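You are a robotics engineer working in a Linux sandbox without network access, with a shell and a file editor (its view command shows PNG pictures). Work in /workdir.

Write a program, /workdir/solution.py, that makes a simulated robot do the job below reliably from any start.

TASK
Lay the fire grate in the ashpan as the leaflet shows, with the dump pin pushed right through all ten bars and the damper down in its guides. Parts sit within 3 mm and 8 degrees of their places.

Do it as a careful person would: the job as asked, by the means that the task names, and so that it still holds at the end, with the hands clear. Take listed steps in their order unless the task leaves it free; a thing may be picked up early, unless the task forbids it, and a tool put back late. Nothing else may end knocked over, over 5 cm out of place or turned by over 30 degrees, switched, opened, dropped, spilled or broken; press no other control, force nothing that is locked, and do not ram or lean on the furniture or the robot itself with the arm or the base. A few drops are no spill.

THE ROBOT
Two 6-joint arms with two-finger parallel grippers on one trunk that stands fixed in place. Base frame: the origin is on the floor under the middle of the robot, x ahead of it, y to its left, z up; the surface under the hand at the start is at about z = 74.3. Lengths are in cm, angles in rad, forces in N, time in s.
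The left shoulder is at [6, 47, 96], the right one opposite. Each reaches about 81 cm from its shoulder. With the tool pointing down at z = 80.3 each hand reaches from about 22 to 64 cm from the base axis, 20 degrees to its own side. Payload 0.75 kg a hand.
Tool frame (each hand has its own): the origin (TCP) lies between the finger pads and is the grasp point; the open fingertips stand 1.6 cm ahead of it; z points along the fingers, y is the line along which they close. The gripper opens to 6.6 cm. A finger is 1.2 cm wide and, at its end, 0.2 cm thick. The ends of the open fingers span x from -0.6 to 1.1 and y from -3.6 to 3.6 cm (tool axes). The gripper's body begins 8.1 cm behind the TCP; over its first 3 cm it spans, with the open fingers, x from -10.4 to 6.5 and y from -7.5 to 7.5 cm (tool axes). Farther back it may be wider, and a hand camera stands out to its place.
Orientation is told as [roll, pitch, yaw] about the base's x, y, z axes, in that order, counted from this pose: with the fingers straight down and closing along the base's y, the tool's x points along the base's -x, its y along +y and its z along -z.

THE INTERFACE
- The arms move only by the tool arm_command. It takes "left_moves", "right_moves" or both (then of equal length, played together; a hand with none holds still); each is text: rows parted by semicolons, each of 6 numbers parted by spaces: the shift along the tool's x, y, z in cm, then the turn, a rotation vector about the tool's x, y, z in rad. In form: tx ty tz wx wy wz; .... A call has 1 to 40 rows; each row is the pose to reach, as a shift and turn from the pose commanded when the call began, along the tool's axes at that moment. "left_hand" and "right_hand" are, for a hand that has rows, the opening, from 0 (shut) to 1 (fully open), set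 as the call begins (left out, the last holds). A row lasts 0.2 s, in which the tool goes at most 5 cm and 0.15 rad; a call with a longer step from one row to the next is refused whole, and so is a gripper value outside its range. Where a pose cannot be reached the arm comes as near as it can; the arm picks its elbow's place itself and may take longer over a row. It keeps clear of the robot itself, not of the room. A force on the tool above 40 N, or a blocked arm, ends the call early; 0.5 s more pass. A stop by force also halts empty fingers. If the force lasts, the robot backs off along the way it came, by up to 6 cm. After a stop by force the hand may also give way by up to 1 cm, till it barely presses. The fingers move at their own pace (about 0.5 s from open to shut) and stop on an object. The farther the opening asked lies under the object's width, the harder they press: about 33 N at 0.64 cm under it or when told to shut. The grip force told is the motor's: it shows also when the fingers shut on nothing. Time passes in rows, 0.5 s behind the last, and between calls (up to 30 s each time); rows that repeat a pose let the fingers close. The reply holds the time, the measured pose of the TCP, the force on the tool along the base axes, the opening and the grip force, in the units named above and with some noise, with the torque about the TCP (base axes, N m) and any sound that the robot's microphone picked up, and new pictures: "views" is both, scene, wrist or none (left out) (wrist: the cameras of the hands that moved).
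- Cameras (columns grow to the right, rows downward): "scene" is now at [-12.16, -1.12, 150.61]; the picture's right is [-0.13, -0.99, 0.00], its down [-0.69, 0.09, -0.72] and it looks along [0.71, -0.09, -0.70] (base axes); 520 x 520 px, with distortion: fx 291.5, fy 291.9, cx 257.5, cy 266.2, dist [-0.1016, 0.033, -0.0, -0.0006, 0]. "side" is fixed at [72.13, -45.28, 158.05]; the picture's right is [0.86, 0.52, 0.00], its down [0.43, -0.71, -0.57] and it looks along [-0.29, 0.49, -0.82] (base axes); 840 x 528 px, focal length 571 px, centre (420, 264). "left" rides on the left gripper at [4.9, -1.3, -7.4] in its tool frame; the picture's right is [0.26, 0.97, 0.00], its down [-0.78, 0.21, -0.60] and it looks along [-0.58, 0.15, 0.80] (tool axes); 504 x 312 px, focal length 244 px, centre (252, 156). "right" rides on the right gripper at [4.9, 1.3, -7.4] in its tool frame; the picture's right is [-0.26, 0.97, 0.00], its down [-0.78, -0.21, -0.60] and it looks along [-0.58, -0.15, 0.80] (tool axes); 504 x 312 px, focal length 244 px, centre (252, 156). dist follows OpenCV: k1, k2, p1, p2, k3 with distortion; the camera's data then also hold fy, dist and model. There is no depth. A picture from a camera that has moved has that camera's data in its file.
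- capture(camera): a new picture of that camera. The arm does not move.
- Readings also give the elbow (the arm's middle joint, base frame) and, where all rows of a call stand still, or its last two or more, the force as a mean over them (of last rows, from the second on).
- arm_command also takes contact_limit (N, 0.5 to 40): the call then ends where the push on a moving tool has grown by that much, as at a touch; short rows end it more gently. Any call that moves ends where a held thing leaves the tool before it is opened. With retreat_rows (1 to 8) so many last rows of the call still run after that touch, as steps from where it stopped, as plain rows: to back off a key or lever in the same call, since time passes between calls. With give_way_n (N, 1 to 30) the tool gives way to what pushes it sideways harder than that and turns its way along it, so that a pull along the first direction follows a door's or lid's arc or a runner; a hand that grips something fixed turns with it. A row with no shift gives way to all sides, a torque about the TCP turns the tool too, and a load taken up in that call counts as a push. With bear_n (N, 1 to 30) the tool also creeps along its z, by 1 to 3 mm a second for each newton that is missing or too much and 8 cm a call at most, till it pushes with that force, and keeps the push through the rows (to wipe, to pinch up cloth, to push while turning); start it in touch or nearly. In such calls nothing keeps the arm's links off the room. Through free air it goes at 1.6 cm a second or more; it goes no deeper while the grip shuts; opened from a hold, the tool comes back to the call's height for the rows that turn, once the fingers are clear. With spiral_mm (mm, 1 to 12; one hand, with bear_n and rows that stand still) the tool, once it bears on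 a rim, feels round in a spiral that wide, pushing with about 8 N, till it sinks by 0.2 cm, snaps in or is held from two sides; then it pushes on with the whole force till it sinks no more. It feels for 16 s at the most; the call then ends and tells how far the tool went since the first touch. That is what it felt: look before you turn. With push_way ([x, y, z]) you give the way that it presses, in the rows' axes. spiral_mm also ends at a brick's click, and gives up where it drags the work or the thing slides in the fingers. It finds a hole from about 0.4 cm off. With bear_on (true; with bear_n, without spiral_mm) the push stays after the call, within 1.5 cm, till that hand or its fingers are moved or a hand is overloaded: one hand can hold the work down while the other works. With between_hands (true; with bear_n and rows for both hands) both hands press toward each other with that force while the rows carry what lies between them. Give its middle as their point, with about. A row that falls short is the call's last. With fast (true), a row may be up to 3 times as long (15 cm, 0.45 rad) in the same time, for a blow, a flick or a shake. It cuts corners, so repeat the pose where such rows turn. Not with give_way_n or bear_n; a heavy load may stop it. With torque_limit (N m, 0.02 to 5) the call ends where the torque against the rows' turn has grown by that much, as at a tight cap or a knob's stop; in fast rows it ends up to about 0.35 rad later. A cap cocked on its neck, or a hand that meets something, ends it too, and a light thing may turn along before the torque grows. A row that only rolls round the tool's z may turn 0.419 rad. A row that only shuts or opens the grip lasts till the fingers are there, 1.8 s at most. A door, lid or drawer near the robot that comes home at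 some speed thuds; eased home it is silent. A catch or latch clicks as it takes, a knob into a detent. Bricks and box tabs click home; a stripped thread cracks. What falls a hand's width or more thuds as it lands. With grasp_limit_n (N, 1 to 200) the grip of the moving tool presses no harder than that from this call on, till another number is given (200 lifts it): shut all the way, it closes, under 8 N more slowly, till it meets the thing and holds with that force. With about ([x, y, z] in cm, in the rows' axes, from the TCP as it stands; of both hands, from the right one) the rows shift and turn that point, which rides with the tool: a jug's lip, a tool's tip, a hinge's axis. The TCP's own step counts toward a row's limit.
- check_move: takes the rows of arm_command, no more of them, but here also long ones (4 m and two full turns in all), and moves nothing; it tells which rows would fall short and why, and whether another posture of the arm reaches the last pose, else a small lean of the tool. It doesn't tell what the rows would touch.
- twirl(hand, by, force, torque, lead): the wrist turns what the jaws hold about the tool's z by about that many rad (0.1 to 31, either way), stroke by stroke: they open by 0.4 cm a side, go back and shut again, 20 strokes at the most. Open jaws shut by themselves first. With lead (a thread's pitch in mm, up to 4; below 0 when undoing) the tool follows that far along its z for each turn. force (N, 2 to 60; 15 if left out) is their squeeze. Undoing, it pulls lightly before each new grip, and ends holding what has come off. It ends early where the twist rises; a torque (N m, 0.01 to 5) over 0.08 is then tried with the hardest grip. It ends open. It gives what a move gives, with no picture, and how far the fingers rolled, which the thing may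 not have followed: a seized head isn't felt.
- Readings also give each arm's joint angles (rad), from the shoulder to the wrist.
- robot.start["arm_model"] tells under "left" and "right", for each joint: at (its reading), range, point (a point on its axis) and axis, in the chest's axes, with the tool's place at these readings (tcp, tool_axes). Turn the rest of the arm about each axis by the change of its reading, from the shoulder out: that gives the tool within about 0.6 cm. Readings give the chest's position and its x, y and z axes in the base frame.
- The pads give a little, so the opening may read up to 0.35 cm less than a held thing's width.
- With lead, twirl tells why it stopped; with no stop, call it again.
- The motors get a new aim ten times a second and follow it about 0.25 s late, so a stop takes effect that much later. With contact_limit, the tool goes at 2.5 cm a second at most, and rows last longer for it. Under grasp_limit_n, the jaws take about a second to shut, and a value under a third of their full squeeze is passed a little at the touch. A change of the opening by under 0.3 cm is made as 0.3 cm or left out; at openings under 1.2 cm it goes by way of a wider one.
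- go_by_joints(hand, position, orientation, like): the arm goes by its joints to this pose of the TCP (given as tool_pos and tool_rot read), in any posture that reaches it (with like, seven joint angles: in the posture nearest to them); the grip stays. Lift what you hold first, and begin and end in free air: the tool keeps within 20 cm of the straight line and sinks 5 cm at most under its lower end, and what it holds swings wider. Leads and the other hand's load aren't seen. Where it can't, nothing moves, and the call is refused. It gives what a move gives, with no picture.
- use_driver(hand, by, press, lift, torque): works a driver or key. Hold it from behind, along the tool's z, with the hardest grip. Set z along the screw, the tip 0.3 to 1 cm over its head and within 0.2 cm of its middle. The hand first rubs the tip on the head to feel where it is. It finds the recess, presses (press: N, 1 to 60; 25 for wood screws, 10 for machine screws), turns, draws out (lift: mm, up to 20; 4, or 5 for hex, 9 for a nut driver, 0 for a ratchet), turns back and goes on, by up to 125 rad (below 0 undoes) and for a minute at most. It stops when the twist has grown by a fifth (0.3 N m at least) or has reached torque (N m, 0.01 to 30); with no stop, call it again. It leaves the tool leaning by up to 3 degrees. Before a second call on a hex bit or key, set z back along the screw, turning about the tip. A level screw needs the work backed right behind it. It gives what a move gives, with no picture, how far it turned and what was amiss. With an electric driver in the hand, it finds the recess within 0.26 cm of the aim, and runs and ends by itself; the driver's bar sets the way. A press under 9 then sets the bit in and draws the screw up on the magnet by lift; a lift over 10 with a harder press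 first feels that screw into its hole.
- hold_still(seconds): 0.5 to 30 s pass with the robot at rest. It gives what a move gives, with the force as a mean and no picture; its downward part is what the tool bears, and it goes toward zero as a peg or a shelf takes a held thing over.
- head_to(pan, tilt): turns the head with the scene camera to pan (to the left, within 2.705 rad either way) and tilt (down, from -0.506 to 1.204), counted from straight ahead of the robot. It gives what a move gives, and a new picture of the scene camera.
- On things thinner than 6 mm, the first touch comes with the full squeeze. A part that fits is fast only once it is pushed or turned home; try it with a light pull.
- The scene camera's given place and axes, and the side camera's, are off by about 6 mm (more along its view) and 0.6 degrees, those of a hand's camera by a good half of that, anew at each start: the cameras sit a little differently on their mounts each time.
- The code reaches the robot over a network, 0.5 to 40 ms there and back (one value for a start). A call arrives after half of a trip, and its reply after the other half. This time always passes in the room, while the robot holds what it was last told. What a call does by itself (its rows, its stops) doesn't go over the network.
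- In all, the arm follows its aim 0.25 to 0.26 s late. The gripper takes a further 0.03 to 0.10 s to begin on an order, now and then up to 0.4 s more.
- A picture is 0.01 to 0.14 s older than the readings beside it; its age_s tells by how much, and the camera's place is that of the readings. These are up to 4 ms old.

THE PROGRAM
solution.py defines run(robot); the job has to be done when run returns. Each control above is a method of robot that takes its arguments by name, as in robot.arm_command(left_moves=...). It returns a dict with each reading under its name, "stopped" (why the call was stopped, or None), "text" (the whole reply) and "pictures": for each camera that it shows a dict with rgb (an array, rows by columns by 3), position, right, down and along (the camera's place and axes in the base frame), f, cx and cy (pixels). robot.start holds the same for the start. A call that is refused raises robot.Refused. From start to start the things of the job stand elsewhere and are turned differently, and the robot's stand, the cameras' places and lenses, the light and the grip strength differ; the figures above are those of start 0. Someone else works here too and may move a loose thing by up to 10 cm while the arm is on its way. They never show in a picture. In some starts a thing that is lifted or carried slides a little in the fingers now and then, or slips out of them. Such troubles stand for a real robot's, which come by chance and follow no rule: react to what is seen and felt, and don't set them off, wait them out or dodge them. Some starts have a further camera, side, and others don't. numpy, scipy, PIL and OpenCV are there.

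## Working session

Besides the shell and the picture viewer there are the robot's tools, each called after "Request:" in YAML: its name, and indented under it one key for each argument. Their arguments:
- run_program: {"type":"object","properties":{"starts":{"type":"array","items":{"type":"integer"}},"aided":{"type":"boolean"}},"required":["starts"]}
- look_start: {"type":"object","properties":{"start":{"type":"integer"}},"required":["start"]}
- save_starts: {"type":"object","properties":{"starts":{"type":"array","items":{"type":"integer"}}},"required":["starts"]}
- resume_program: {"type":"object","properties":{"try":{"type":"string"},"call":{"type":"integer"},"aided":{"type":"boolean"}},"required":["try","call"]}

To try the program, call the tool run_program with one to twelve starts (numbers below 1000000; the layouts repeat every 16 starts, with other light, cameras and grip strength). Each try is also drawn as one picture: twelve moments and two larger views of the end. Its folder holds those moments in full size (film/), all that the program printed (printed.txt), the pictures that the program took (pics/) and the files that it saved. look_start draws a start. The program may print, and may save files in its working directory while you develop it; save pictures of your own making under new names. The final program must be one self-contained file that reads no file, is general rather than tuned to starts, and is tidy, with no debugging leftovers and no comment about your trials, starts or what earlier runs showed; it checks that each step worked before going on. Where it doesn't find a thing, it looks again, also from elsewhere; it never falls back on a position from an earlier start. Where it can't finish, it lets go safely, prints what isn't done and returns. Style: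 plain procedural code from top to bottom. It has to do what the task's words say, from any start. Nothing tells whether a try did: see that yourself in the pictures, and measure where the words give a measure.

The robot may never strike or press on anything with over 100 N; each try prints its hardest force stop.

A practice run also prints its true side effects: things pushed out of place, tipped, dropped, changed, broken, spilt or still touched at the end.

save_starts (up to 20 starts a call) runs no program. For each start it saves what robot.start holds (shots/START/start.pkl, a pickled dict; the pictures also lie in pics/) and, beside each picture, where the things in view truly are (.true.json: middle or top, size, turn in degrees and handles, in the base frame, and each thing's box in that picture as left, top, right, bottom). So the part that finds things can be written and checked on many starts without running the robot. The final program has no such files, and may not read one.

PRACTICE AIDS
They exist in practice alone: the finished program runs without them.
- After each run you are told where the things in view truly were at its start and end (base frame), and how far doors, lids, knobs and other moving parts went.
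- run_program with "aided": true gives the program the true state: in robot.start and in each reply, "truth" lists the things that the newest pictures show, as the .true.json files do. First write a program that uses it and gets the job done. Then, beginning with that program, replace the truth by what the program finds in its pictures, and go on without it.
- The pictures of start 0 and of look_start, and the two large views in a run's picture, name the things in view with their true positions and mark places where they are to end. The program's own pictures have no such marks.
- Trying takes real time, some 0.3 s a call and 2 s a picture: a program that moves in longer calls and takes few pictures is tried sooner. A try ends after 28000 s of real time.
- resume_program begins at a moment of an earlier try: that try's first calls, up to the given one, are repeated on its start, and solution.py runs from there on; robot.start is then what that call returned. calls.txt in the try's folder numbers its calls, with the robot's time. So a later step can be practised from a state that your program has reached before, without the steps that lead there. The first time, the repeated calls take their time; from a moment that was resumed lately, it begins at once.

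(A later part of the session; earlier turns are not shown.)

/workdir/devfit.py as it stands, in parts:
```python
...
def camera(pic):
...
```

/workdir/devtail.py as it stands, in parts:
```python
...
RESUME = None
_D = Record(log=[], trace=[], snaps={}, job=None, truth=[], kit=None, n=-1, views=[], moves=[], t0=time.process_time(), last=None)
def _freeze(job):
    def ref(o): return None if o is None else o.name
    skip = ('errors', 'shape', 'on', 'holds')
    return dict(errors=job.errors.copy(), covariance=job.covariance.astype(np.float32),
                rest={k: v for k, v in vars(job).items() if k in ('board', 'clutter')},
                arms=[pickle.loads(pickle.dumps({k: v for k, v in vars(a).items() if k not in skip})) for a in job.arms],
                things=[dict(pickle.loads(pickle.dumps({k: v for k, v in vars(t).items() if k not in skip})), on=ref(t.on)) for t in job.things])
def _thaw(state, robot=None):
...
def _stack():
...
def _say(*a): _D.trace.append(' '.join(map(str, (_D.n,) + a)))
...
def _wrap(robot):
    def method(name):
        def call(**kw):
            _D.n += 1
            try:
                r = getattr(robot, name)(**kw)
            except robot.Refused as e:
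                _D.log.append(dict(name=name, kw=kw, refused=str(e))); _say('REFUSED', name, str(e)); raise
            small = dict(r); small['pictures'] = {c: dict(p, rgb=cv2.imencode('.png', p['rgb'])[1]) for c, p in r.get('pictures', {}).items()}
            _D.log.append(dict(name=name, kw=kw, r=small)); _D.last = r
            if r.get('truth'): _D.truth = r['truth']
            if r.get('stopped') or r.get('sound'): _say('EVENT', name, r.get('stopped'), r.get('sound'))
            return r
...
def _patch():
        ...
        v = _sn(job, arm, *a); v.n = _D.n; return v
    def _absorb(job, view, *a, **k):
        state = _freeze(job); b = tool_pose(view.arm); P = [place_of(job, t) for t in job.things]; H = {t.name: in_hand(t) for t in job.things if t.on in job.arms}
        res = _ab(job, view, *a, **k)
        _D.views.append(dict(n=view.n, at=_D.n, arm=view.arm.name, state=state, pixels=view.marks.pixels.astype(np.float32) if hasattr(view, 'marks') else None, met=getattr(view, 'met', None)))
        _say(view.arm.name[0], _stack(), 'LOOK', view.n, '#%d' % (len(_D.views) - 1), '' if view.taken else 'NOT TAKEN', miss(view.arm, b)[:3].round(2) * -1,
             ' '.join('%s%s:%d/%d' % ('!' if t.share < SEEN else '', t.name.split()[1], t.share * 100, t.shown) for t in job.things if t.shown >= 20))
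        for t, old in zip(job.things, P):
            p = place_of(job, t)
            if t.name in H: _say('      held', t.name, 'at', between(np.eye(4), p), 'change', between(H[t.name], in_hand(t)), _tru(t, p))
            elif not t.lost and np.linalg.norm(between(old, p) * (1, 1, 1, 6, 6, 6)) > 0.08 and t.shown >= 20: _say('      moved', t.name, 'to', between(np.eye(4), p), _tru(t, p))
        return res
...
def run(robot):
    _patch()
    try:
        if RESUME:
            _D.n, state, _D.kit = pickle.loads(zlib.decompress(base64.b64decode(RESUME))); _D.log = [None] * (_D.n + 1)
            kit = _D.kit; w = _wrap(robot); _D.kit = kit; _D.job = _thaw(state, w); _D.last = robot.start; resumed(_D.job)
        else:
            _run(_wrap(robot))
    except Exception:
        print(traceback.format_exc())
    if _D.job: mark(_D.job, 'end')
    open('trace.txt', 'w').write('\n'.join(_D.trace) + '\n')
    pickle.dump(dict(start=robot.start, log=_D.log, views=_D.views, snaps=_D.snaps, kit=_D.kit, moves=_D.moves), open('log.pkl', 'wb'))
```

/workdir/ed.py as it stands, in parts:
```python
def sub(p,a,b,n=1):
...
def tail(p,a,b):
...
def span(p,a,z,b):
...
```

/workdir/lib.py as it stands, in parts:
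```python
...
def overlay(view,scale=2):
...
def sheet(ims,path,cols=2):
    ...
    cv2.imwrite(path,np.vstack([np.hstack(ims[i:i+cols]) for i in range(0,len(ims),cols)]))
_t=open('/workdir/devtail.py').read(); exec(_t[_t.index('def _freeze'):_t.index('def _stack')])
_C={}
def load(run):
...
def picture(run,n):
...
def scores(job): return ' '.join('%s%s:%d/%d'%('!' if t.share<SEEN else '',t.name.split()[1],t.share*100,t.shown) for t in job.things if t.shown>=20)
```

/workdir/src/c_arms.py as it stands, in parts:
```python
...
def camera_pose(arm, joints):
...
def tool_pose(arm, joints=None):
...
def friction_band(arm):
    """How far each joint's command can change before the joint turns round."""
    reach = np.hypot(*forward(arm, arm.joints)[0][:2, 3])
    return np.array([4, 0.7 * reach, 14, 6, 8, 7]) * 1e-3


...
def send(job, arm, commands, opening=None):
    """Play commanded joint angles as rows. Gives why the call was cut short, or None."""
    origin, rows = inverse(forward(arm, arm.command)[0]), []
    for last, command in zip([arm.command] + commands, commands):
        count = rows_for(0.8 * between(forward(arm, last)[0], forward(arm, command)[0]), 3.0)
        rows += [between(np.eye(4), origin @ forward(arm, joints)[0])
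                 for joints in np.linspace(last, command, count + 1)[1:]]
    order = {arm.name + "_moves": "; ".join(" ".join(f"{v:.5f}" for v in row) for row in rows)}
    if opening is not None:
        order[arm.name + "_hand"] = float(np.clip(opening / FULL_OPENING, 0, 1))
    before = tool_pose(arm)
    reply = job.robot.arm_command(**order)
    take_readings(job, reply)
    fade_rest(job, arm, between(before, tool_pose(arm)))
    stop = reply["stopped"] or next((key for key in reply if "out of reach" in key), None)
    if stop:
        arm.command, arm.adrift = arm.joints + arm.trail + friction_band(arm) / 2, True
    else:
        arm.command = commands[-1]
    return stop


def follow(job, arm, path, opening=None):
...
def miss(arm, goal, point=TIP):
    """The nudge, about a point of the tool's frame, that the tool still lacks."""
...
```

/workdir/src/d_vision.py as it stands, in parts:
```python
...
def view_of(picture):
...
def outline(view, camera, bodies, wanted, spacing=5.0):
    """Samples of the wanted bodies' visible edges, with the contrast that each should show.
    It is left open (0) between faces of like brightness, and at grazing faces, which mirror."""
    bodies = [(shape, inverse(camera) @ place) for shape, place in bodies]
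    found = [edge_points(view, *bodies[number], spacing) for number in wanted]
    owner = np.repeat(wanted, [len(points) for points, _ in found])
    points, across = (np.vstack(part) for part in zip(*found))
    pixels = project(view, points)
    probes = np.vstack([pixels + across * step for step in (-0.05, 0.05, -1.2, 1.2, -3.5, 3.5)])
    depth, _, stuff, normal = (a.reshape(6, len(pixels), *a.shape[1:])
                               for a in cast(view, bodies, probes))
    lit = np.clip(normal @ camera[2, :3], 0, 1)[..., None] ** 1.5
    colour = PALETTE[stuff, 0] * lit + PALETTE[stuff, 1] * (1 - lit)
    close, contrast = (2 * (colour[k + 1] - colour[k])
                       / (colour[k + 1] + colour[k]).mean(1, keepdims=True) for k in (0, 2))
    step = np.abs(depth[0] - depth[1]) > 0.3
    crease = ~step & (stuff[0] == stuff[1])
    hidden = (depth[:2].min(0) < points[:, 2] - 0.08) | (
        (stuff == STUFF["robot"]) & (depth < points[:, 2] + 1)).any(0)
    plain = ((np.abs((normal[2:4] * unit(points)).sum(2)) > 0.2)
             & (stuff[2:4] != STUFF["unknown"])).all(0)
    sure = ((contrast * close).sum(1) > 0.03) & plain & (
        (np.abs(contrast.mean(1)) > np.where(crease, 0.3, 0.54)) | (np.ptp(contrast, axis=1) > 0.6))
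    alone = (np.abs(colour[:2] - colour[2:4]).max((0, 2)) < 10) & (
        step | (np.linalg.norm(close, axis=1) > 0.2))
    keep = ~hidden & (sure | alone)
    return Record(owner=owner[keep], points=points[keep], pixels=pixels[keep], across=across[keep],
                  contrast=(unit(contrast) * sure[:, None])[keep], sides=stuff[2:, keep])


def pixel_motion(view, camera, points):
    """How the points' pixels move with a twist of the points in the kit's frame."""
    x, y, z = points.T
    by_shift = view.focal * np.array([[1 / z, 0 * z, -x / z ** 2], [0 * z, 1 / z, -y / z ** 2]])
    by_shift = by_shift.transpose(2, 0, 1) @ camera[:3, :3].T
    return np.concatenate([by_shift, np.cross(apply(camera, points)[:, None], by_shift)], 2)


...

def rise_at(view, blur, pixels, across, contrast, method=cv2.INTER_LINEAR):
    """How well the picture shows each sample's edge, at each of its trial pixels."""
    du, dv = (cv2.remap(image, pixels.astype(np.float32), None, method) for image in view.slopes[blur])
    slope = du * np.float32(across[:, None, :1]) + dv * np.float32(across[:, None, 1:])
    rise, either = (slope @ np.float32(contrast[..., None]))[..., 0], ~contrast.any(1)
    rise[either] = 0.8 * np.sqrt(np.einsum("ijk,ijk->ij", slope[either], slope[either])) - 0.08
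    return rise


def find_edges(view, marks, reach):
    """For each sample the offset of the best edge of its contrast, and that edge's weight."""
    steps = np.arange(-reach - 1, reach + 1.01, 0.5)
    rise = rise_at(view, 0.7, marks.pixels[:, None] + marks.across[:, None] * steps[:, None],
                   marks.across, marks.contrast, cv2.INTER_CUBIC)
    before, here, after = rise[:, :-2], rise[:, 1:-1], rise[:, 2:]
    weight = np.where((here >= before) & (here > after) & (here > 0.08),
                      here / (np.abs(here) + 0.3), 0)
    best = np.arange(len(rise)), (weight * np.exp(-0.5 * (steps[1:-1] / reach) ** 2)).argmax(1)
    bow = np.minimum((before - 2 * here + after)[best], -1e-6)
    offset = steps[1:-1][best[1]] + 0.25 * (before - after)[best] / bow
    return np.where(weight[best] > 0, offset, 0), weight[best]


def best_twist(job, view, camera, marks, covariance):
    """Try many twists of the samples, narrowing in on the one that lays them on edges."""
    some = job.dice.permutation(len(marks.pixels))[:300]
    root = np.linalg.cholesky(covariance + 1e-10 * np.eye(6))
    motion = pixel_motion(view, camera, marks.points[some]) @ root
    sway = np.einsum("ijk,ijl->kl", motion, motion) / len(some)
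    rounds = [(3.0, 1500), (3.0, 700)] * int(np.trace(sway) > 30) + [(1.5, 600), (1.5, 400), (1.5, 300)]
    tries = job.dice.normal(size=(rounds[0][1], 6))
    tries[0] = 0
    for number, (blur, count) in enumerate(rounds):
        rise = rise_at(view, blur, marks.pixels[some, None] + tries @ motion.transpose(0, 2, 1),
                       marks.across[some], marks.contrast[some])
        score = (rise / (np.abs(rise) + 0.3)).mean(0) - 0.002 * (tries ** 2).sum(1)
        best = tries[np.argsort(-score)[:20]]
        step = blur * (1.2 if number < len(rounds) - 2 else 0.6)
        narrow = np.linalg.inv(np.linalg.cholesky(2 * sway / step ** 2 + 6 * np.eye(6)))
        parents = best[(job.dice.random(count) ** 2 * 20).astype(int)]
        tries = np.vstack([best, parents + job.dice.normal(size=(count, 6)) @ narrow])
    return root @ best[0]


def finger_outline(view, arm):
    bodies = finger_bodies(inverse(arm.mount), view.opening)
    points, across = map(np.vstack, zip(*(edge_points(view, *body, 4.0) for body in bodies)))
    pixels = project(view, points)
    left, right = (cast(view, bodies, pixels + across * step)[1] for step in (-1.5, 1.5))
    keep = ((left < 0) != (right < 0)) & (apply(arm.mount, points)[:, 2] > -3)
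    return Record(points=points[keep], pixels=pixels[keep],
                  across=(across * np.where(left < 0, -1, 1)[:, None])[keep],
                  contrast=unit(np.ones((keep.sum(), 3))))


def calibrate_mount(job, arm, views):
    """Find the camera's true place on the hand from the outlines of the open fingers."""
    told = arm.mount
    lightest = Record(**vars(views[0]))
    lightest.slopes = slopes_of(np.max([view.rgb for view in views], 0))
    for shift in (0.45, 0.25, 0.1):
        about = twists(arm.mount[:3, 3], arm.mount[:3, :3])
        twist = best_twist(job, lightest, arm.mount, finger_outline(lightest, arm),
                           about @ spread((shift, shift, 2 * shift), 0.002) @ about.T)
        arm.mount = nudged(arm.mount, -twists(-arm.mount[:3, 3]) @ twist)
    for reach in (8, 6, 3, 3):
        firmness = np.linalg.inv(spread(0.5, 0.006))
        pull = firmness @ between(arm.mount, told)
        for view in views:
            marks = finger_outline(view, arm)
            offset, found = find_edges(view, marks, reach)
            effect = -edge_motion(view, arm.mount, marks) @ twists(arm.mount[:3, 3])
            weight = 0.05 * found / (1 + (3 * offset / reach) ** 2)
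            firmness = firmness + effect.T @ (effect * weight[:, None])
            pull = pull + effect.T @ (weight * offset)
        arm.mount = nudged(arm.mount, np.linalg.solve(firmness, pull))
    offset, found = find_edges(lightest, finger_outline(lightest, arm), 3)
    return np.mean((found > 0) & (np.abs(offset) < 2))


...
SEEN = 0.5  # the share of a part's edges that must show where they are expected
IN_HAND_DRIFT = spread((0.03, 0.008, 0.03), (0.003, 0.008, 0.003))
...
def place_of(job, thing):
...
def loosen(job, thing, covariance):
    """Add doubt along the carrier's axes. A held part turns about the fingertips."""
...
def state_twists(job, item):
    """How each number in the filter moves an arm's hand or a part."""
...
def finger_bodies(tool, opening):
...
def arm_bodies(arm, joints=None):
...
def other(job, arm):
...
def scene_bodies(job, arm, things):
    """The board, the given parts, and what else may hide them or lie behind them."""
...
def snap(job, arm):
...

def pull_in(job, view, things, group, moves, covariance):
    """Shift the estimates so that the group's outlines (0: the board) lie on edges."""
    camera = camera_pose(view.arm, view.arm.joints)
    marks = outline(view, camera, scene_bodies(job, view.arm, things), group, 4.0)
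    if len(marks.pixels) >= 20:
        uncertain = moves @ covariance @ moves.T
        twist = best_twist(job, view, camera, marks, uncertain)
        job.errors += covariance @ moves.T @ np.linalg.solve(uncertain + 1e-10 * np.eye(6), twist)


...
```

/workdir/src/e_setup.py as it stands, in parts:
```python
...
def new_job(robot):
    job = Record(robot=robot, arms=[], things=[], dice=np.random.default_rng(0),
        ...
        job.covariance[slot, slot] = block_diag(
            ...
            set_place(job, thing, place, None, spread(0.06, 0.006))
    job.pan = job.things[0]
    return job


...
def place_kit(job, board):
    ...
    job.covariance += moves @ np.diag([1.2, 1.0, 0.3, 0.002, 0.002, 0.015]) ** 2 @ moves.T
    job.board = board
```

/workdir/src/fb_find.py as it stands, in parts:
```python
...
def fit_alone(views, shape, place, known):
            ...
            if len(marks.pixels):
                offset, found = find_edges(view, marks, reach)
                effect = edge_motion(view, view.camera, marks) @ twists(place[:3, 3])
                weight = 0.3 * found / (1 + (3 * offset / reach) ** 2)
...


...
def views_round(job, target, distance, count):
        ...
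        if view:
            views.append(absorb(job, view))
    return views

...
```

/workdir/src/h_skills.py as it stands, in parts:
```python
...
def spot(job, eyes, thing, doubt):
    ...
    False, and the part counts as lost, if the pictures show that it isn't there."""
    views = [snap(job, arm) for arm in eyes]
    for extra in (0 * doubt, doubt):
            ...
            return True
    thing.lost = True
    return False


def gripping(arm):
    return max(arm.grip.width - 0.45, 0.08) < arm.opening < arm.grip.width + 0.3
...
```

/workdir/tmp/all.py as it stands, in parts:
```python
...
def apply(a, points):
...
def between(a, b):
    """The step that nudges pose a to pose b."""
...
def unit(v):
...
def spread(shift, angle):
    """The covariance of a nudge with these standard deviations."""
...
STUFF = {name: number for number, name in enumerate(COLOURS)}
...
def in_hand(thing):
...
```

View /workdir/tmp/m.png

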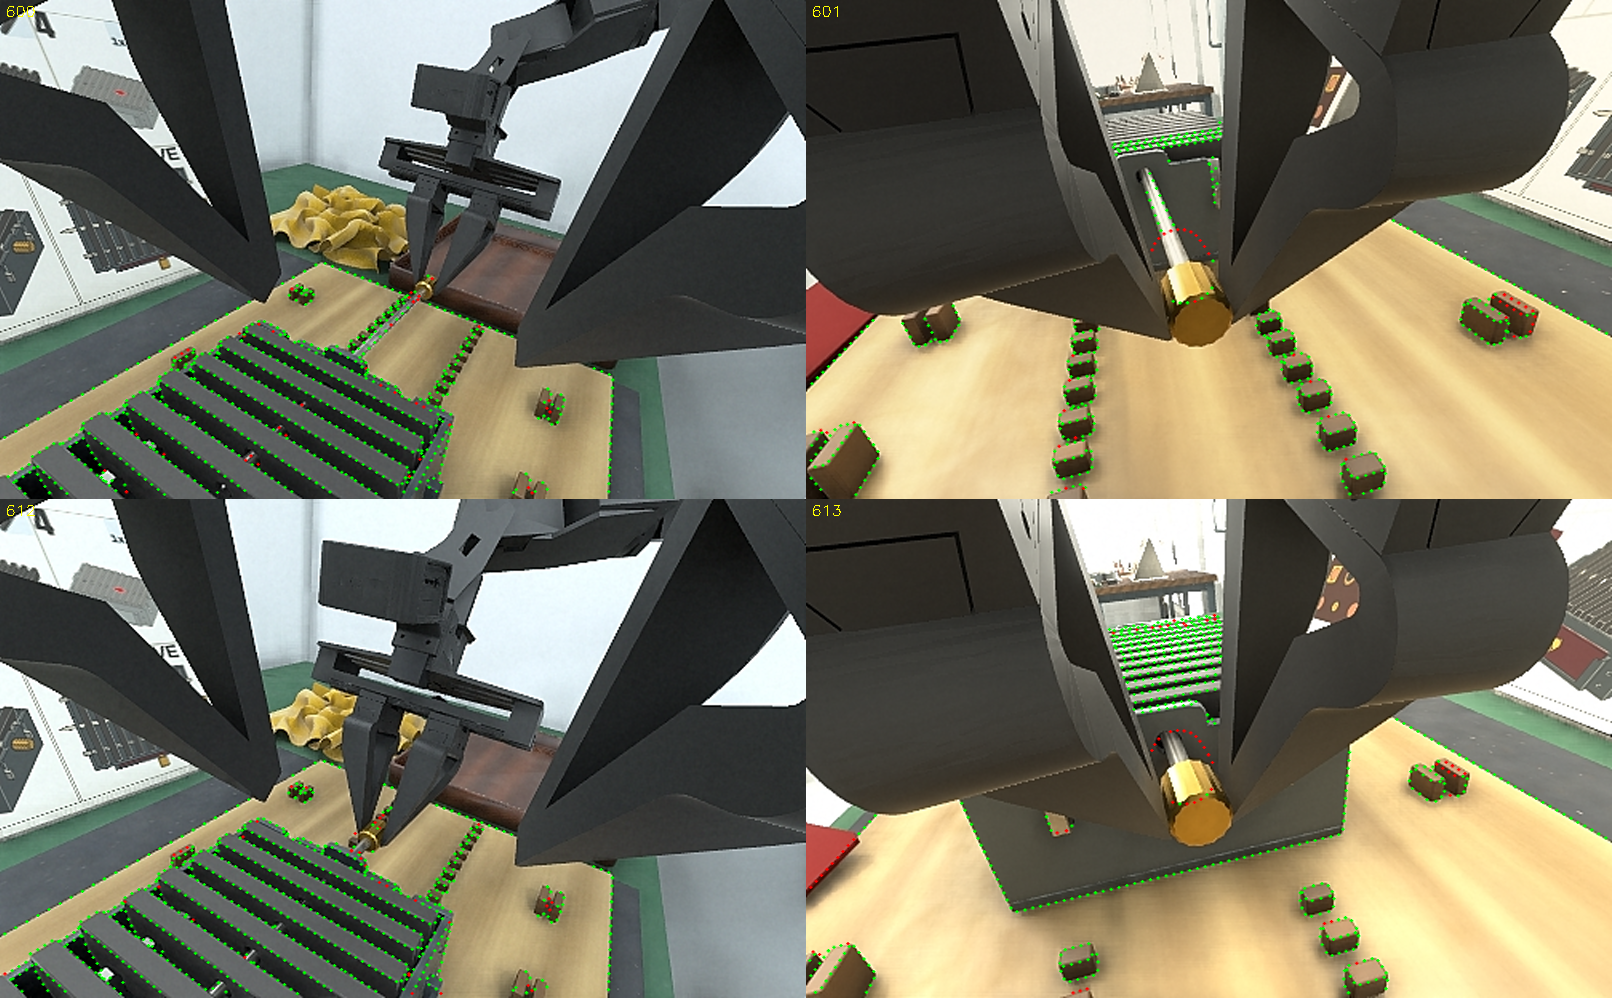

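```bash
cd /workdir && cp -r src tmp/src_018 && python - <<'E'
from ed import *
f='d_vision.py'
span(f,'def best_twist(','def finger_outline','''def best_twist(job, outlines, covariance):
    """Try many twists of the outlines' samples, narrowing in on the one that lays them on edges."""
    def score_of(tries, blur):
        score = -0.004 * (tries ** 2).sum(1)
        for marks, some, motion in zip(outlines, chosen, motions):
            rise = rise_at(marks.view, blur, marks.pixels[some, None] + tries @ motion.transpose(0, 2, 1),
                           marks.across[some], marks.contrast[some])
            score = score + (rise / (np.abs(rise) + 0.3)).sum(0) / total
        return score

    root = np.linalg.cholesky(covariance + 1e-10 * np.eye(6))
    chosen = [job.dice.permutation(len(marks.pixels))[:300 // len(outlines)] for marks in outlines]
    motions = [pixel_motion(marks)[some] @ root for marks, some in zip(outlines, chosen)]
    total = sum(map(len, chosen))
    sway = sum(np.einsum("ijk,ijl->kl", motion, motion) for motion in motions) / total
    rounds = [(3.0, 1500), (3.0, 700)] * int(np.trace(sway) > 30) + [(1.5, 600), (1.5, 400), (1.5, 300)]
    tries = job.dice.normal(size=(rounds[0][1], 6))
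    for number, (blur, count) in enumerate(rounds):
        tries[-1] = 0
        best = tries[np.argsort(-score_of(tries, blur))[:20]]
        step = blur * (1.2 if number < len(rounds) - 2 else 0.6)
        narrow = np.linalg.inv(np.linalg.cholesky(2 * sway / step ** 2 + 6 * np.eye(6)))
        parents = best[(job.dice.random(count) ** 2 * 20).astype(int)]
        tries = np.vstack([best, parents + job.dice.normal(size=(count, 6)) @ narrow])
    return root @ best[0]


''')
sub(f,'''    return Record(owner=owner[keep], points=points[keep], pixels=pixels[keep], across=across[keep],
                  contrast=(unit(contrast) * sure[:, None])[keep], sides=stuff[2:, keep])''','''    return Record(view=view, camera=camera, owner=owner[keep], points=points[keep],
                  pixels=pixels[keep], across=across[keep], sides=stuff[2:, keep],
                  contrast=(unit(contrast) * sure[:, None])[keep])''')
span(f,'def pixel_motion(','def rise_at','''def pixel_motion(marks):
    """How the samples' pixels move with a twist of the samples in the kit's frame."""
    x, y, z = marks.points.T
    by_shift = marks.view.focal * np.array([[1 / z, 0 * z, -x / z ** 2], [0 * z, 1 / z, -y / z ** 2]])
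    by_shift = by_shift.transpose(2, 0, 1) @ marks.camera[:3, :3].T
    by_turn = np.cross(apply(marks.camera, marks.points)[:, None], by_shift)
    return np.concatenate([by_shift, by_turn], 2)


def edge_motion(marks):
    """How far each sample moves across its edge with a twist."""
    return np.einsum("ij,ijk->ik", marks.across, pixel_motion(marks))


''')
sub(f,'def find_edges(view, marks, reach):','def find_edges(marks, reach):')
sub(f,'rise = rise_at(view, 0.7, marks.pixels[:, None]','rise = rise_at(marks.view, 0.7, marks.pixels[:, None]')
sub(f,'''    return Record(points=points[keep], pixels=pixels[keep],
                  across=(across''','''    return Record(view=view, camera=arm.mount, points=points[keep], pixels=pixels[keep],
                  across=(across''')
sub(f,'best_twist(job, lightest, arm.mount, finger_outline(lightest, arm),','best_twist(job, [finger_outline(lightest, arm)],')
sub(f,'find_edges(view, marks, reach)\n            effect = -edge_motion(view, arm.mount, marks)','find_edges(marks, reach)\n            effect = -edge_motion(marks)')
sub(f,'find_edges(lightest, finger_outline(lightest, arm), 3)','find_edges(finger_outline(lightest, arm), 3)')
sub(f,'''    plain = ((np.abs((normal[2:4] * unit(points)).sum(2)) > 0.2)
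             & (stuff[2:4] != STUFF["unknown"])).all(0)
''','''    mirrors = (np.abs((normal[2:4] * unit(points)).sum(2)) < 0.2) | (
        (stuff[2:4] == STUFF["bearer"]) & (depth[2:4] < 14))
    plain = ~(mirrors | (stuff[2:4] == STUFF["unknown"])).any(0)
''')
sub(f,'''It is left open (0) between faces of like brightness, and at grazing faces, which mirror."""''','''It is left open (0) between faces of like brightness, and at faces that mirror: grazing ones,
    and bright steel near the hand."""''')
tail(f,'def pull_in(','''def expected_outline(job, view, things, group, spacing):
    """The outline of a group of the parts (0: the board) as the filter expects it in a view."""
    return outline(view, camera_pose(view.arm, view.arm.joints), scene_bodies(job, view.arm, things),
                   group, spacing)


def pull_in(job, views, things, group, moves, covariance):
    """Shift the estimates so that the group's outlines lie on edges."""
    outlines = [expected_outline(job, view, things, group, 4.0) for view in views]
    if sum(len(marks.pixels) for marks in outlines) >= 20:
        uncertain = moves @ covariance @ moves.T
        twist = best_twist(job, [marks for marks in outlines if len(marks.pixels)], uncertain)
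        job.errors += covariance @ moves.T @ np.linalg.solve(uncertain + 1e-10 * np.eye(6), twist)


def fit_edges(job, views, things, trusted, expected):
    """Refine all estimates on the trusted outlines. Gives the new covariance, and for each view
    and body how many samples were to show and how many did."""
    prior, bodies = np.linalg.inv(job.covariance), len(things) + 1
    for reach in (4, 3, 2):
        moves = np.array([np.zeros((6, len(job.errors)))] + [state_twists(job, t) for t in things])
        rows = [(np.zeros((0, len(job.errors))), np.zeros(0), np.zeros(0), np.zeros(0, int))]
        for number, view in enumerate(views):
            marks = view.marks = expected_outline(job, view, things, range(bodies), 5.0)
            if len(marks.pixels):
                relative = (moves - state_twists(job, view.arm))[marks.owner]
                rows.append((np.einsum("ik,ikn->in", edge_motion(marks), relative),
                             *find_edges(marks, reach), number * bodies + marks.owner))
        effect, offset, found, owner = map(np.concatenate, zip(*rows))
        step = np.zeros(len(job.errors))
        for _ in range(4):
            astray = 3.5 * (offset - effect @ step) / reach
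            weight = 0.3 * found * trusted.flat[owner] / (1 + astray ** 2)
            firmness = prior + effect.T @ (effect * weight[:, None])
            pull = effect.T @ (weight * offset) + prior @ (expected - job.errors)
            step = np.linalg.solve(firmness, pull)
        job.errors += step
    met = (found > 0) & (np.abs(offset - effect @ step) < 1.3)
    for number, view in enumerate(views): view.met = met[owner // bodies == number]
    return np.linalg.inv(firmness), *(np.bincount(owner, counted, trusted.size).reshape(-1, bodies)
                                      for counted in (None, met))


def absorb(job, views):
    """Update the filter from hand cameras' pictures that were taken as the arms now stand, and
    note how well each part showed."""
    expected, things = job.errors.copy(), [t for t in job.things if not t.lost]
    job.covariance += job.board_drift
    for thing in job.things:
        thing.shown = thing.share = 0
        loosen(job, thing, IN_HAND_DRIFT if thing.on in job.arms else spread(0.008, 0.0008))
    sway = [np.trace(job.covariance[t.slot, t.slot] * (1, 1, 1, 36, 36, 36)) ** 0.5 for t in things]
    loose = [t for t, amount in zip(things, sway) if amount > 0.15 or t.on in job.arms]
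    firm = [0] + [k + 1 for k, t in enumerate(things) if t not in loose and t.on not in loose]
    for view in views:
        pull_in(job, [view], things, firm, -state_twists(job, view.arm), 2 * job.covariance)
    for thing in loose:
        own = np.zeros(len(job.errors))
        own[thing.slot] = 1
        group = [k + 1 for k, t in enumerate(things) if t is thing or t.on is thing]
        pull_in(job, views, things, group, state_twists(job, thing) * own,
                2 * job.covariance * np.outer(own, own))
    trusted = np.ones((len(views), len(things) + 1), bool)
    covariance, shown, met = fit_edges(job, views, things, trusted, expected)
    trusted = met >= SEEN * shown
    taken = (met * trusted).sum(1) >= np.maximum(25, 0.35 * shown.sum(1))
    if not (trusted.all() and taken.all()):
        covariance = fit_edges(job, views, things, trusted & taken[:, None], expected)[0]
    job.covariance = (covariance + covariance.T) / 2
    for number, thing in enumerate(things, 1):
        thing.shown = shown[:, number].sum()
        thing.share = met[:, number].sum() / max(thing.shown, 1)
        thing.credit = min(thing.credit + (met - SEEN * shown)[taken, number].sum(), 30)
    for view, view.taken in zip(views, taken):
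        arm = view.arm
        view.camera = camera_pose(arm, arm.joints)
        view.robot = finger_bodies(tool_pose(arm), arm.opening) + arm_bodies(other(job, arm))
''')
sub('d_vision.py','''    for view, view.taken in zip(views, taken):
        arm = view.arm
''','''    for view, good in zip(views, taken):
        arm, view.taken = view.arm, good
''')
sub('e_setup.py','    job.board = board','''    job.board = board
    job.board_drift = moves @ np.diag([0.012, 0.012, 0, 0, 0, 0.0004]) ** 2 @ moves.T''')
f='fb_find.py'
sub(f,'find_edges(view, marks, reach)\n                effect = edge_motion(view, view.camera, marks)','find_edges(marks, reach)\n                effect = edge_motion(marks)')
sub(f,'            views.append(absorb(job, view))','            absorb(job, [view])\n            views.append(view)')
sub('z_run.py','absorb(job, view)','absorb(job, [view])')
span('h_skills.py','    views = [snap(job, arm) for arm in eyes]','    thing.lost = True\n    return False\n\n\ndef gripping','''    views, errors, covariance = [snap(job, arm) for arm in eyes], job.errors.copy(), job.covariance
    for extra in (0 * doubt, doubt):
        job.errors[:], job.covariance = errors, covariance.copy()
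        loosen(job, thing, extra)
        absorb(job, views)
        if thing.shown < 20 or thing.share >= SEEN:
            return True
''')
sub('c_arms.py','''    if stop:
        arm.command, arm.adrift = arm.joints + arm.trail + friction_band(arm) / 2, True
    else:
        arm.command = commands[-1]
''','''    arm.command = commands[-1]
    for each in job.arms if stop else ():
        each.command, each.adrift = each.joints + each.trail + friction_band(each) / 2, True
''')
sub('c_arms.py','0.7 * reach','0.75 * reach')
s=open('devtail.py').read()
a=s.index('    def _absorb(job, view'); b=s.index('        for t, old in zip(job.things, P):')
s=s[:a]+'''    def _absorb(job, views):
        state = _freeze(job); B = [tool_pose(v.arm) for v in views]; P = [place_of(job, t) for t in job.things]; H = {t.name: in_hand(t) for t in job.things if t.on in job.arms}
        res = _ab(job, views); first = len(_D.views)
        for view in views:
            _D.views.append(dict(n=view.n, at=_D.n, arm=view.arm.name, state=state, group=list(range(first, first + len(views))), pixels=view.marks.pixels.astype(np.float32), met=view.met))
        _say(''.join(v.arm.name[0] for v in views), _stack(), 'LOOK', views[0].n, '#%d' % first, '' if all(v.taken for v in views) else 'NOT TAKEN', *[miss(v.arm, b)[:3].round(2) * -1 for v, b in zip(views, B)],
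             ' '.join('%s%s:%d/%d' % ('!' if t.share < SEEN else '', t.name.split()[1], t.share * 100, t.shown) for t in job.things if t.shown >= 20))
'''+s[b:]
s=s.replace("if k in ('board', 'clutter')}","if k in ('board', 'clutter')}, drift=job.board_drift[:48, :48].astype(np.float32) if hasattr(job, 'board_drift') else None")
s=s.replace("    job.pan = job.things[0]\n    for a in","    job.pan = job.things[0]; job.board_drift = 0 * job.covariance\n    if state.get('drift') is not None: job.board_drift[:48, :48] = state['drift']\n    for a in")
s=s.replace("            _D.n += 1\n","            _D.n += 1\n            if _D.n > _D.limit: raise SystemExit\n")
s=s.replace("last=None)","last=None, limit=900)").replace("    except Exception:\n        print(traceback","    except (Exception, SystemExit):\n        print(traceback")
open('devtail.py','w').write(s)
E
cat >> lib.py <<'E'
def restore_all(run,ids):
    job=_thaw(load(run)['views'][ids[0]]['state']); views=[]
    for i in ids:
        V=load(run)['views'][i]; arm=[a for a in job.arms if a.name==V['arm']][0]
        view=view_of(picture(run,V['n'])); view.arm,view.joints,view.opening,view.taken=arm,arm.joints,arm.opening,False; views.append(view)
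    return job,views
def truth_off(run,n,t,p):
    D=load(run); T=D['log'][n]['r'].get('truth',[])+D['log'][n-1]['r'].get('truth',[])
    name={'bar':'fire bar','bearer':'notched bearer','pin':'dump pin','damper':'damper','pan':'ashpan'}[t.kind]
    c=apply(p,t.shape.middle if t.kind in('pan','damper') else np.zeros(3))
    C=[np.array(x['centre'])-D['kit']-c for x in T if x['name']==name]
    return min(C,key=np.linalg.norm).round(2) if C and D['kit'] is not None else None
E
cat > u4.py <<'E'
from lib import *
run=sys.argv[1]; ims=[]
for a in sys.argv[2:]:
    ids=list(map(int,a.split(',')))
    for seed in range(3):
        job,views=restore_all(run,ids); job.dice=np.random.default_rng(seed)
        H={t.name:in_hand(t) for t in job.things if t.on in job.arms}; t0=time.time()
        absorb(job,views)
        print(ids,scores(job),[v.taken for v in views],round(time.time()-t0,2))
        for t in job.things:
            if t.name in H: print('    ',between(np.eye(4),place_of(job,t)),between(H[t.name],in_hand(t)))
    ims+=[overlay(v,1.6) for v in views]
sheet(ims,'tmp/m.png',2)
E
python u4.py 018_start0 99 100,101;python u4.py 018_start1 99 100,101; python u4.py 018_start4 575 576,577
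```

```text
[99] 0:76/120 1:80/153 2:70/20 3:97/68 4:95/66 [np.True_] 0.29
     [ 12.364 -14.244   4.735  -0.027   0.026  -0.007] [ 0.027 -0.002 -0.062  0.009  0.01   0.   ]
[99] 0:76/120 1:80/153 2:70/20 3:97/68 4:95/66 [np.True_] 0.29
     [ 12.364 -14.244   4.735  -0.027   0.026  -0.007] [ 0.027 -0.002 -0.062  0.009  0.01   0.   ]
[99] 0:76/120 1:80/153 2:70/20 3:97/68 4:95/66 [np.True_] 0.31
     [ 12.364 -14.245   4.734  -0.027   0.026  -0.007] [ 0.027 -0.002 -0.062  0.009  0.01   0.   ]
[100, 101] 0:90/410 1:67/222 2:87/303 13:84/63 [np.True_, np.True_] 0.66
     [-4.055  0.251  9.53   0.008 -0.003 -0.001] [-0.127  0.005 -0.096 -0.001 -0.006 -0.002]
[100, 101] 0:90/410 1:66/222 2:87/303 13:84/63 [np.True_, np.True_] 0.66
     [-4.055  0.249  9.526  0.007 -0.003 -0.001] [-0.123  0.005 -0.093 -0.001 -0.004 -0.002]
[100, 101] 0:90/410 1:66/222 2:87/303 13:84/63 [np.True_, np.True_] 0.58
     [-4.055  0.252  9.53   0.008 -0.003 -0.001] [-0.127  0.005 -0.096 -0.001 -0.006 -0.002]
[99] 0:85/97 2:73/167 8:95/67 9:100/49 [np.True_] 0.29
     [12.413 13.646  5.349  0.012  0.011 -0.003] [ 0.038  0.006 -0.063 -0.009  0.004 -0.   ]
[99] 0:85/97 2:74/166 8:95/67 9:100/49 [np.True_] 0.29
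     [12.413 13.648  5.345  0.013  0.011 -0.003] [ 0.04   0.006 -0.06  -0.009  0.005 -0.   ]
[99] 0:85/97 2:73/167 8:95/67 9:100/49 [np.True_] 0.3
     [12.413 13.647  5.347  0.013  0.011 -0.003] [ 0.039  0.006 -0.061 -0.009  0.005 -0.   ]
[100, 101] 0:90/424 1:80/297 2:61/226 [np.True_, np.True_] 0.66
     [-3.847  0.03   9.521 -0.022 -0.     0.008] [-0.044  0.013 -0.114 -0.    -0.02  -0.004]
[100, 101] 0:90/423 1:81/298 2:68/227 [np.True_, np.True_] 0.62
     [-3.846  0.058  9.467 -0.012 -0.001  0.009] [-0.006  0.015 -0.07  -0.001 -0.009 -0.004]
[100, 101] 0:90/424 1:80/297 2:65/229 [np.True_, np.True_] 0.59
     [-3.846  0.02   9.579 -0.031 -0.     0.008] [-0.071  0.012 -0.167  0.    -0.028 -0.004]
[575] 0:82/211 3:90/20 8:86/36 9:100/48 10:98/57 11:100/59 12:100/46 13:57/28 [np.True_] 0.29
     [-12.798  14.011   5.751  -0.064  -0.002  -0.007] [-0.716  0.083  0.048 -0.003  0.062 -0.007]
[575] 0:82/211 3:90/20 8:86/36 9:100/48 10:98/57 11:100/59 12:100/46 13:66/27 [np.True_] 0.29
     [-12.819  13.929   5.71   -0.072   0.002  -0.006] [-0.629  0.114  0.036 -0.008  0.07  -0.008]
[575] 0:82/211 3:90/20 8:86/36 9:100/48 10:98/57 11:100/59 12:100/46 13:73/23 [np.True_] 0.29
     [-12.805  13.919   5.673  -0.077   0.002  -0.007] [-0.6    0.11   0.065 -0.008  0.075 -0.007]
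[576, 577] 0:95/105 3:100/49 4:98/62 5:95/67 6:98/64 7:80/60 8:93/45 9:100/24 13:62/61 [np.True_, np.True_] 0.46
     [ -0.311 -21.736   6.312   0.076   0.264   0.024] [-0.562  0.146 -0.363 -0.017 -0.074 -0.007]
[576, 577] 0:95/104 3:100/49 4:98/62 5:95/67 6:98/64 7:80/60 8:93/45 9:100/24 13:70/57 [np.True_, np.True_] 0.46
     [ -0.299 -21.631   6.272   0.077   0.265   0.023] [-0.623  0.135 -0.269 -0.017 -0.075 -0.005]
[576, 577] 0:95/105 3:100/49 4:98/62 5:95/67 6:98/64 7:80/60 8:93/45 9:100/24 13:70/57 [np.True_, np.True_] 0.46
     [ -0.301 -21.637   6.277   0.077   0.265   0.024] [-0.621  0.137 -0.277 -0.017 -0.075 -0.006]
```

View /workdir/tmp/m.png

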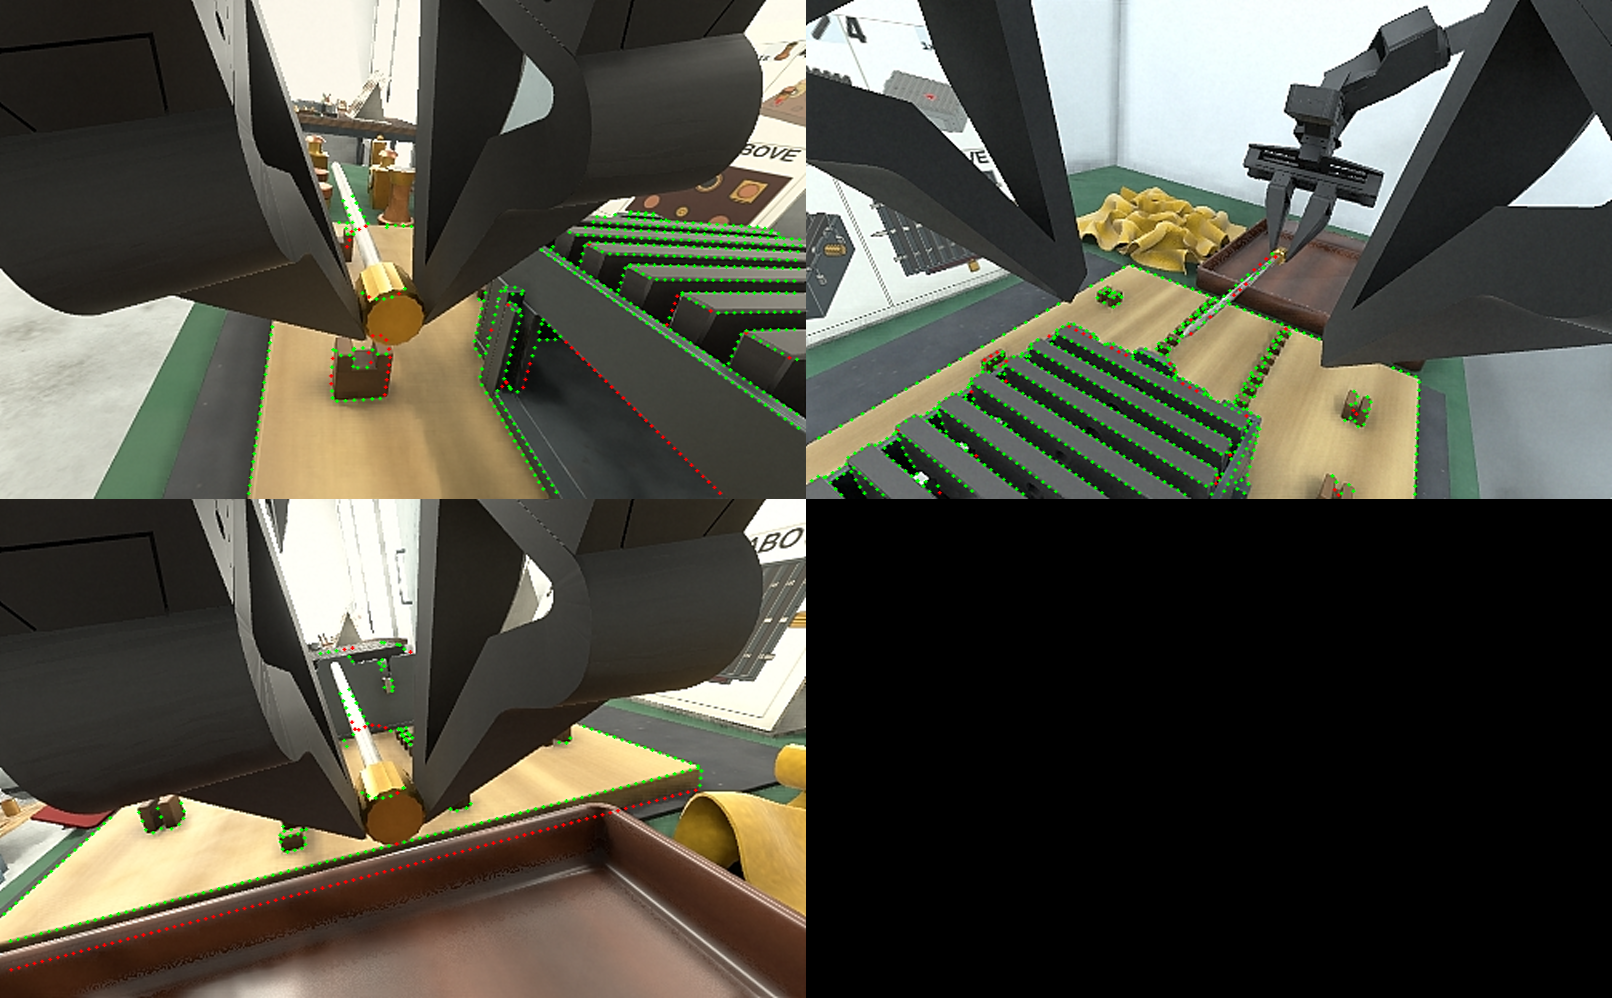

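```bash
cd /workdir && cat > u5.py <<'E'
from lib import *
# u5.py RUN id x y half scale: expected marks before | after
run=sys.argv[1]; A=list(map(int,sys.argv[2:])); ims=[]
def draw(view,m,x,y,h,sc,met=None):
    im=cv2.resize(view.rgb[...,::-1],None,fx=sc,fy=sc,interpolation=cv2.INTER_CUBIC)
    for k,(p,c) in enumerate(zip(m.pixels,m.contrast.any(1))):
        col=((0,255,0) if c else (255,255,0)) if met is None or met[k] else ((0,0,255) if c else (255,0,255))
        cv2.circle(im,tuple(int(round(v)) for v in ((p+0.5)*sc-0.5)*4),8,col,-1,cv2.LINE_AA,2)
    return np.ascontiguousarray(im[::-1,::-1][(y-h)*sc:(y+h)*sc,(x-h)*sc:(x+h)*sc])
while A:
    i,x,y,h,sc=A[:5]; A=A[5:]
    job,(view,)=restore_all(run,[i]); things=[t for t in job.things if not t.lost]
    m=expected_outline(job,view,things,range(len(things)+1),4.0); ims.append(draw(view,m,x,y,h,sc))
    absorb(job,[view]); ims.append(draw(view,view.marks,x,y,h,sc,view.met)); print(scores(job))
sheet(ims,'tmp/m.png',2)
E
T=runs/018_start4/trace.txt;  n=$(grep -n "MARK pin 13 lifted" $T | head -1 | cut -d: -f1); sed -n $((n-14)),$((n))p $T | cut -c1-200; python u5.py 018_start4 574 240 170 65 6 575 240 170 65 6
```

```text
1457 l take_stock/search/views_round LOOK 1457 #571  [-0.   -0.01 -0.  ] 0:97/149 9:96/33 10:100/47 11:100/56 12:95/60
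1457 MARK stock cpu 992
1460 r grasp/travel/go_to 43 tip [-13.27   1.88   3.6 ] miss [0.09 0.07 0.15] [ 1 -1 -3 -7 -1 14] o 2.98 t 4067.5 
1461 r lay/grasp/spot LOOK 1461 #572  [ 0.03  0.02 -0.  ] 0:88/175 1:95/41 3:85/21 8:85/34 9:100/40 10:100/32 11:96/27 13:91/37
1462 r lay/grasp/glide 4 tip [-12.53   2.72   2.7 ] miss [-0.29  0.04 -0.27] [  2   3   1  11   3 -11] o 2.98 t 4069.5 
1463 r lay/grasp/settle 1 tip [-12.77   2.89   2.49] miss [-0.03 -0.11 -0.1 ] [ 0  0  3 -1  1 -1] o 2.98 t 4070.7 
1464 r lay/grasp/spot LOOK 1464 #573  [0.01 0.03 0.  ] 0:96/163 1:94/37 13:90/44
1465 r lay/grasp/glide 3 tip [-12.46   3.52   1.3 ] miss [-0.03 -0.07 -0.03] [ 1 -2  4 -7 -2  9] o 2.98 t 4072.7 
1466 r assemble/lay/grasp open 0 -> 1.47 force 32.9
1467 r lay/lift/glide 7 tip [-12.5    3.44   5.1 ] miss [0.02 0.09 0.2 ] [ 0 -3  2  6 -5 -6] o 1.47 t 4076.5 
1468 r lift/holding/spot LOOK 1468 #574  [-0.01  0.01 -0.03] 0:82/210 3:80/20 8:86/36 9:100/48 10:98/57 11:100/59 12:100/46 !13:28/28
1468       held pin 13 at [-12.635  13.364   5.467  -0.002  -0.001   0.002] change [ 0. -0.  0.  0.  0.  0.] 
1468 r lift/holding/spot LOOK 1468 #575  [ 0.  0. -0.] 0:82/211 3:90/20 8:86/36 9:100/48 10:98/57 11:100/59 12:100/46 13:50/24
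1468       held pin 13 at [-12.628  13.976   5.403  -0.097  -0.006  -0.024] change [-0.495  0.009  0.359  0.004  0.099 -0.003] 
1468 MARK pin 13 lifted cpu 994
0:82/210 3:80/20 8:86/36 9:100/48 10:98/57 11:100/59 12:100/46 !13:28/28
0:82/211 3:90/20 8:86/36 9:100/48 10:98/57 11:100/59 12:100/46 13:57/28
```

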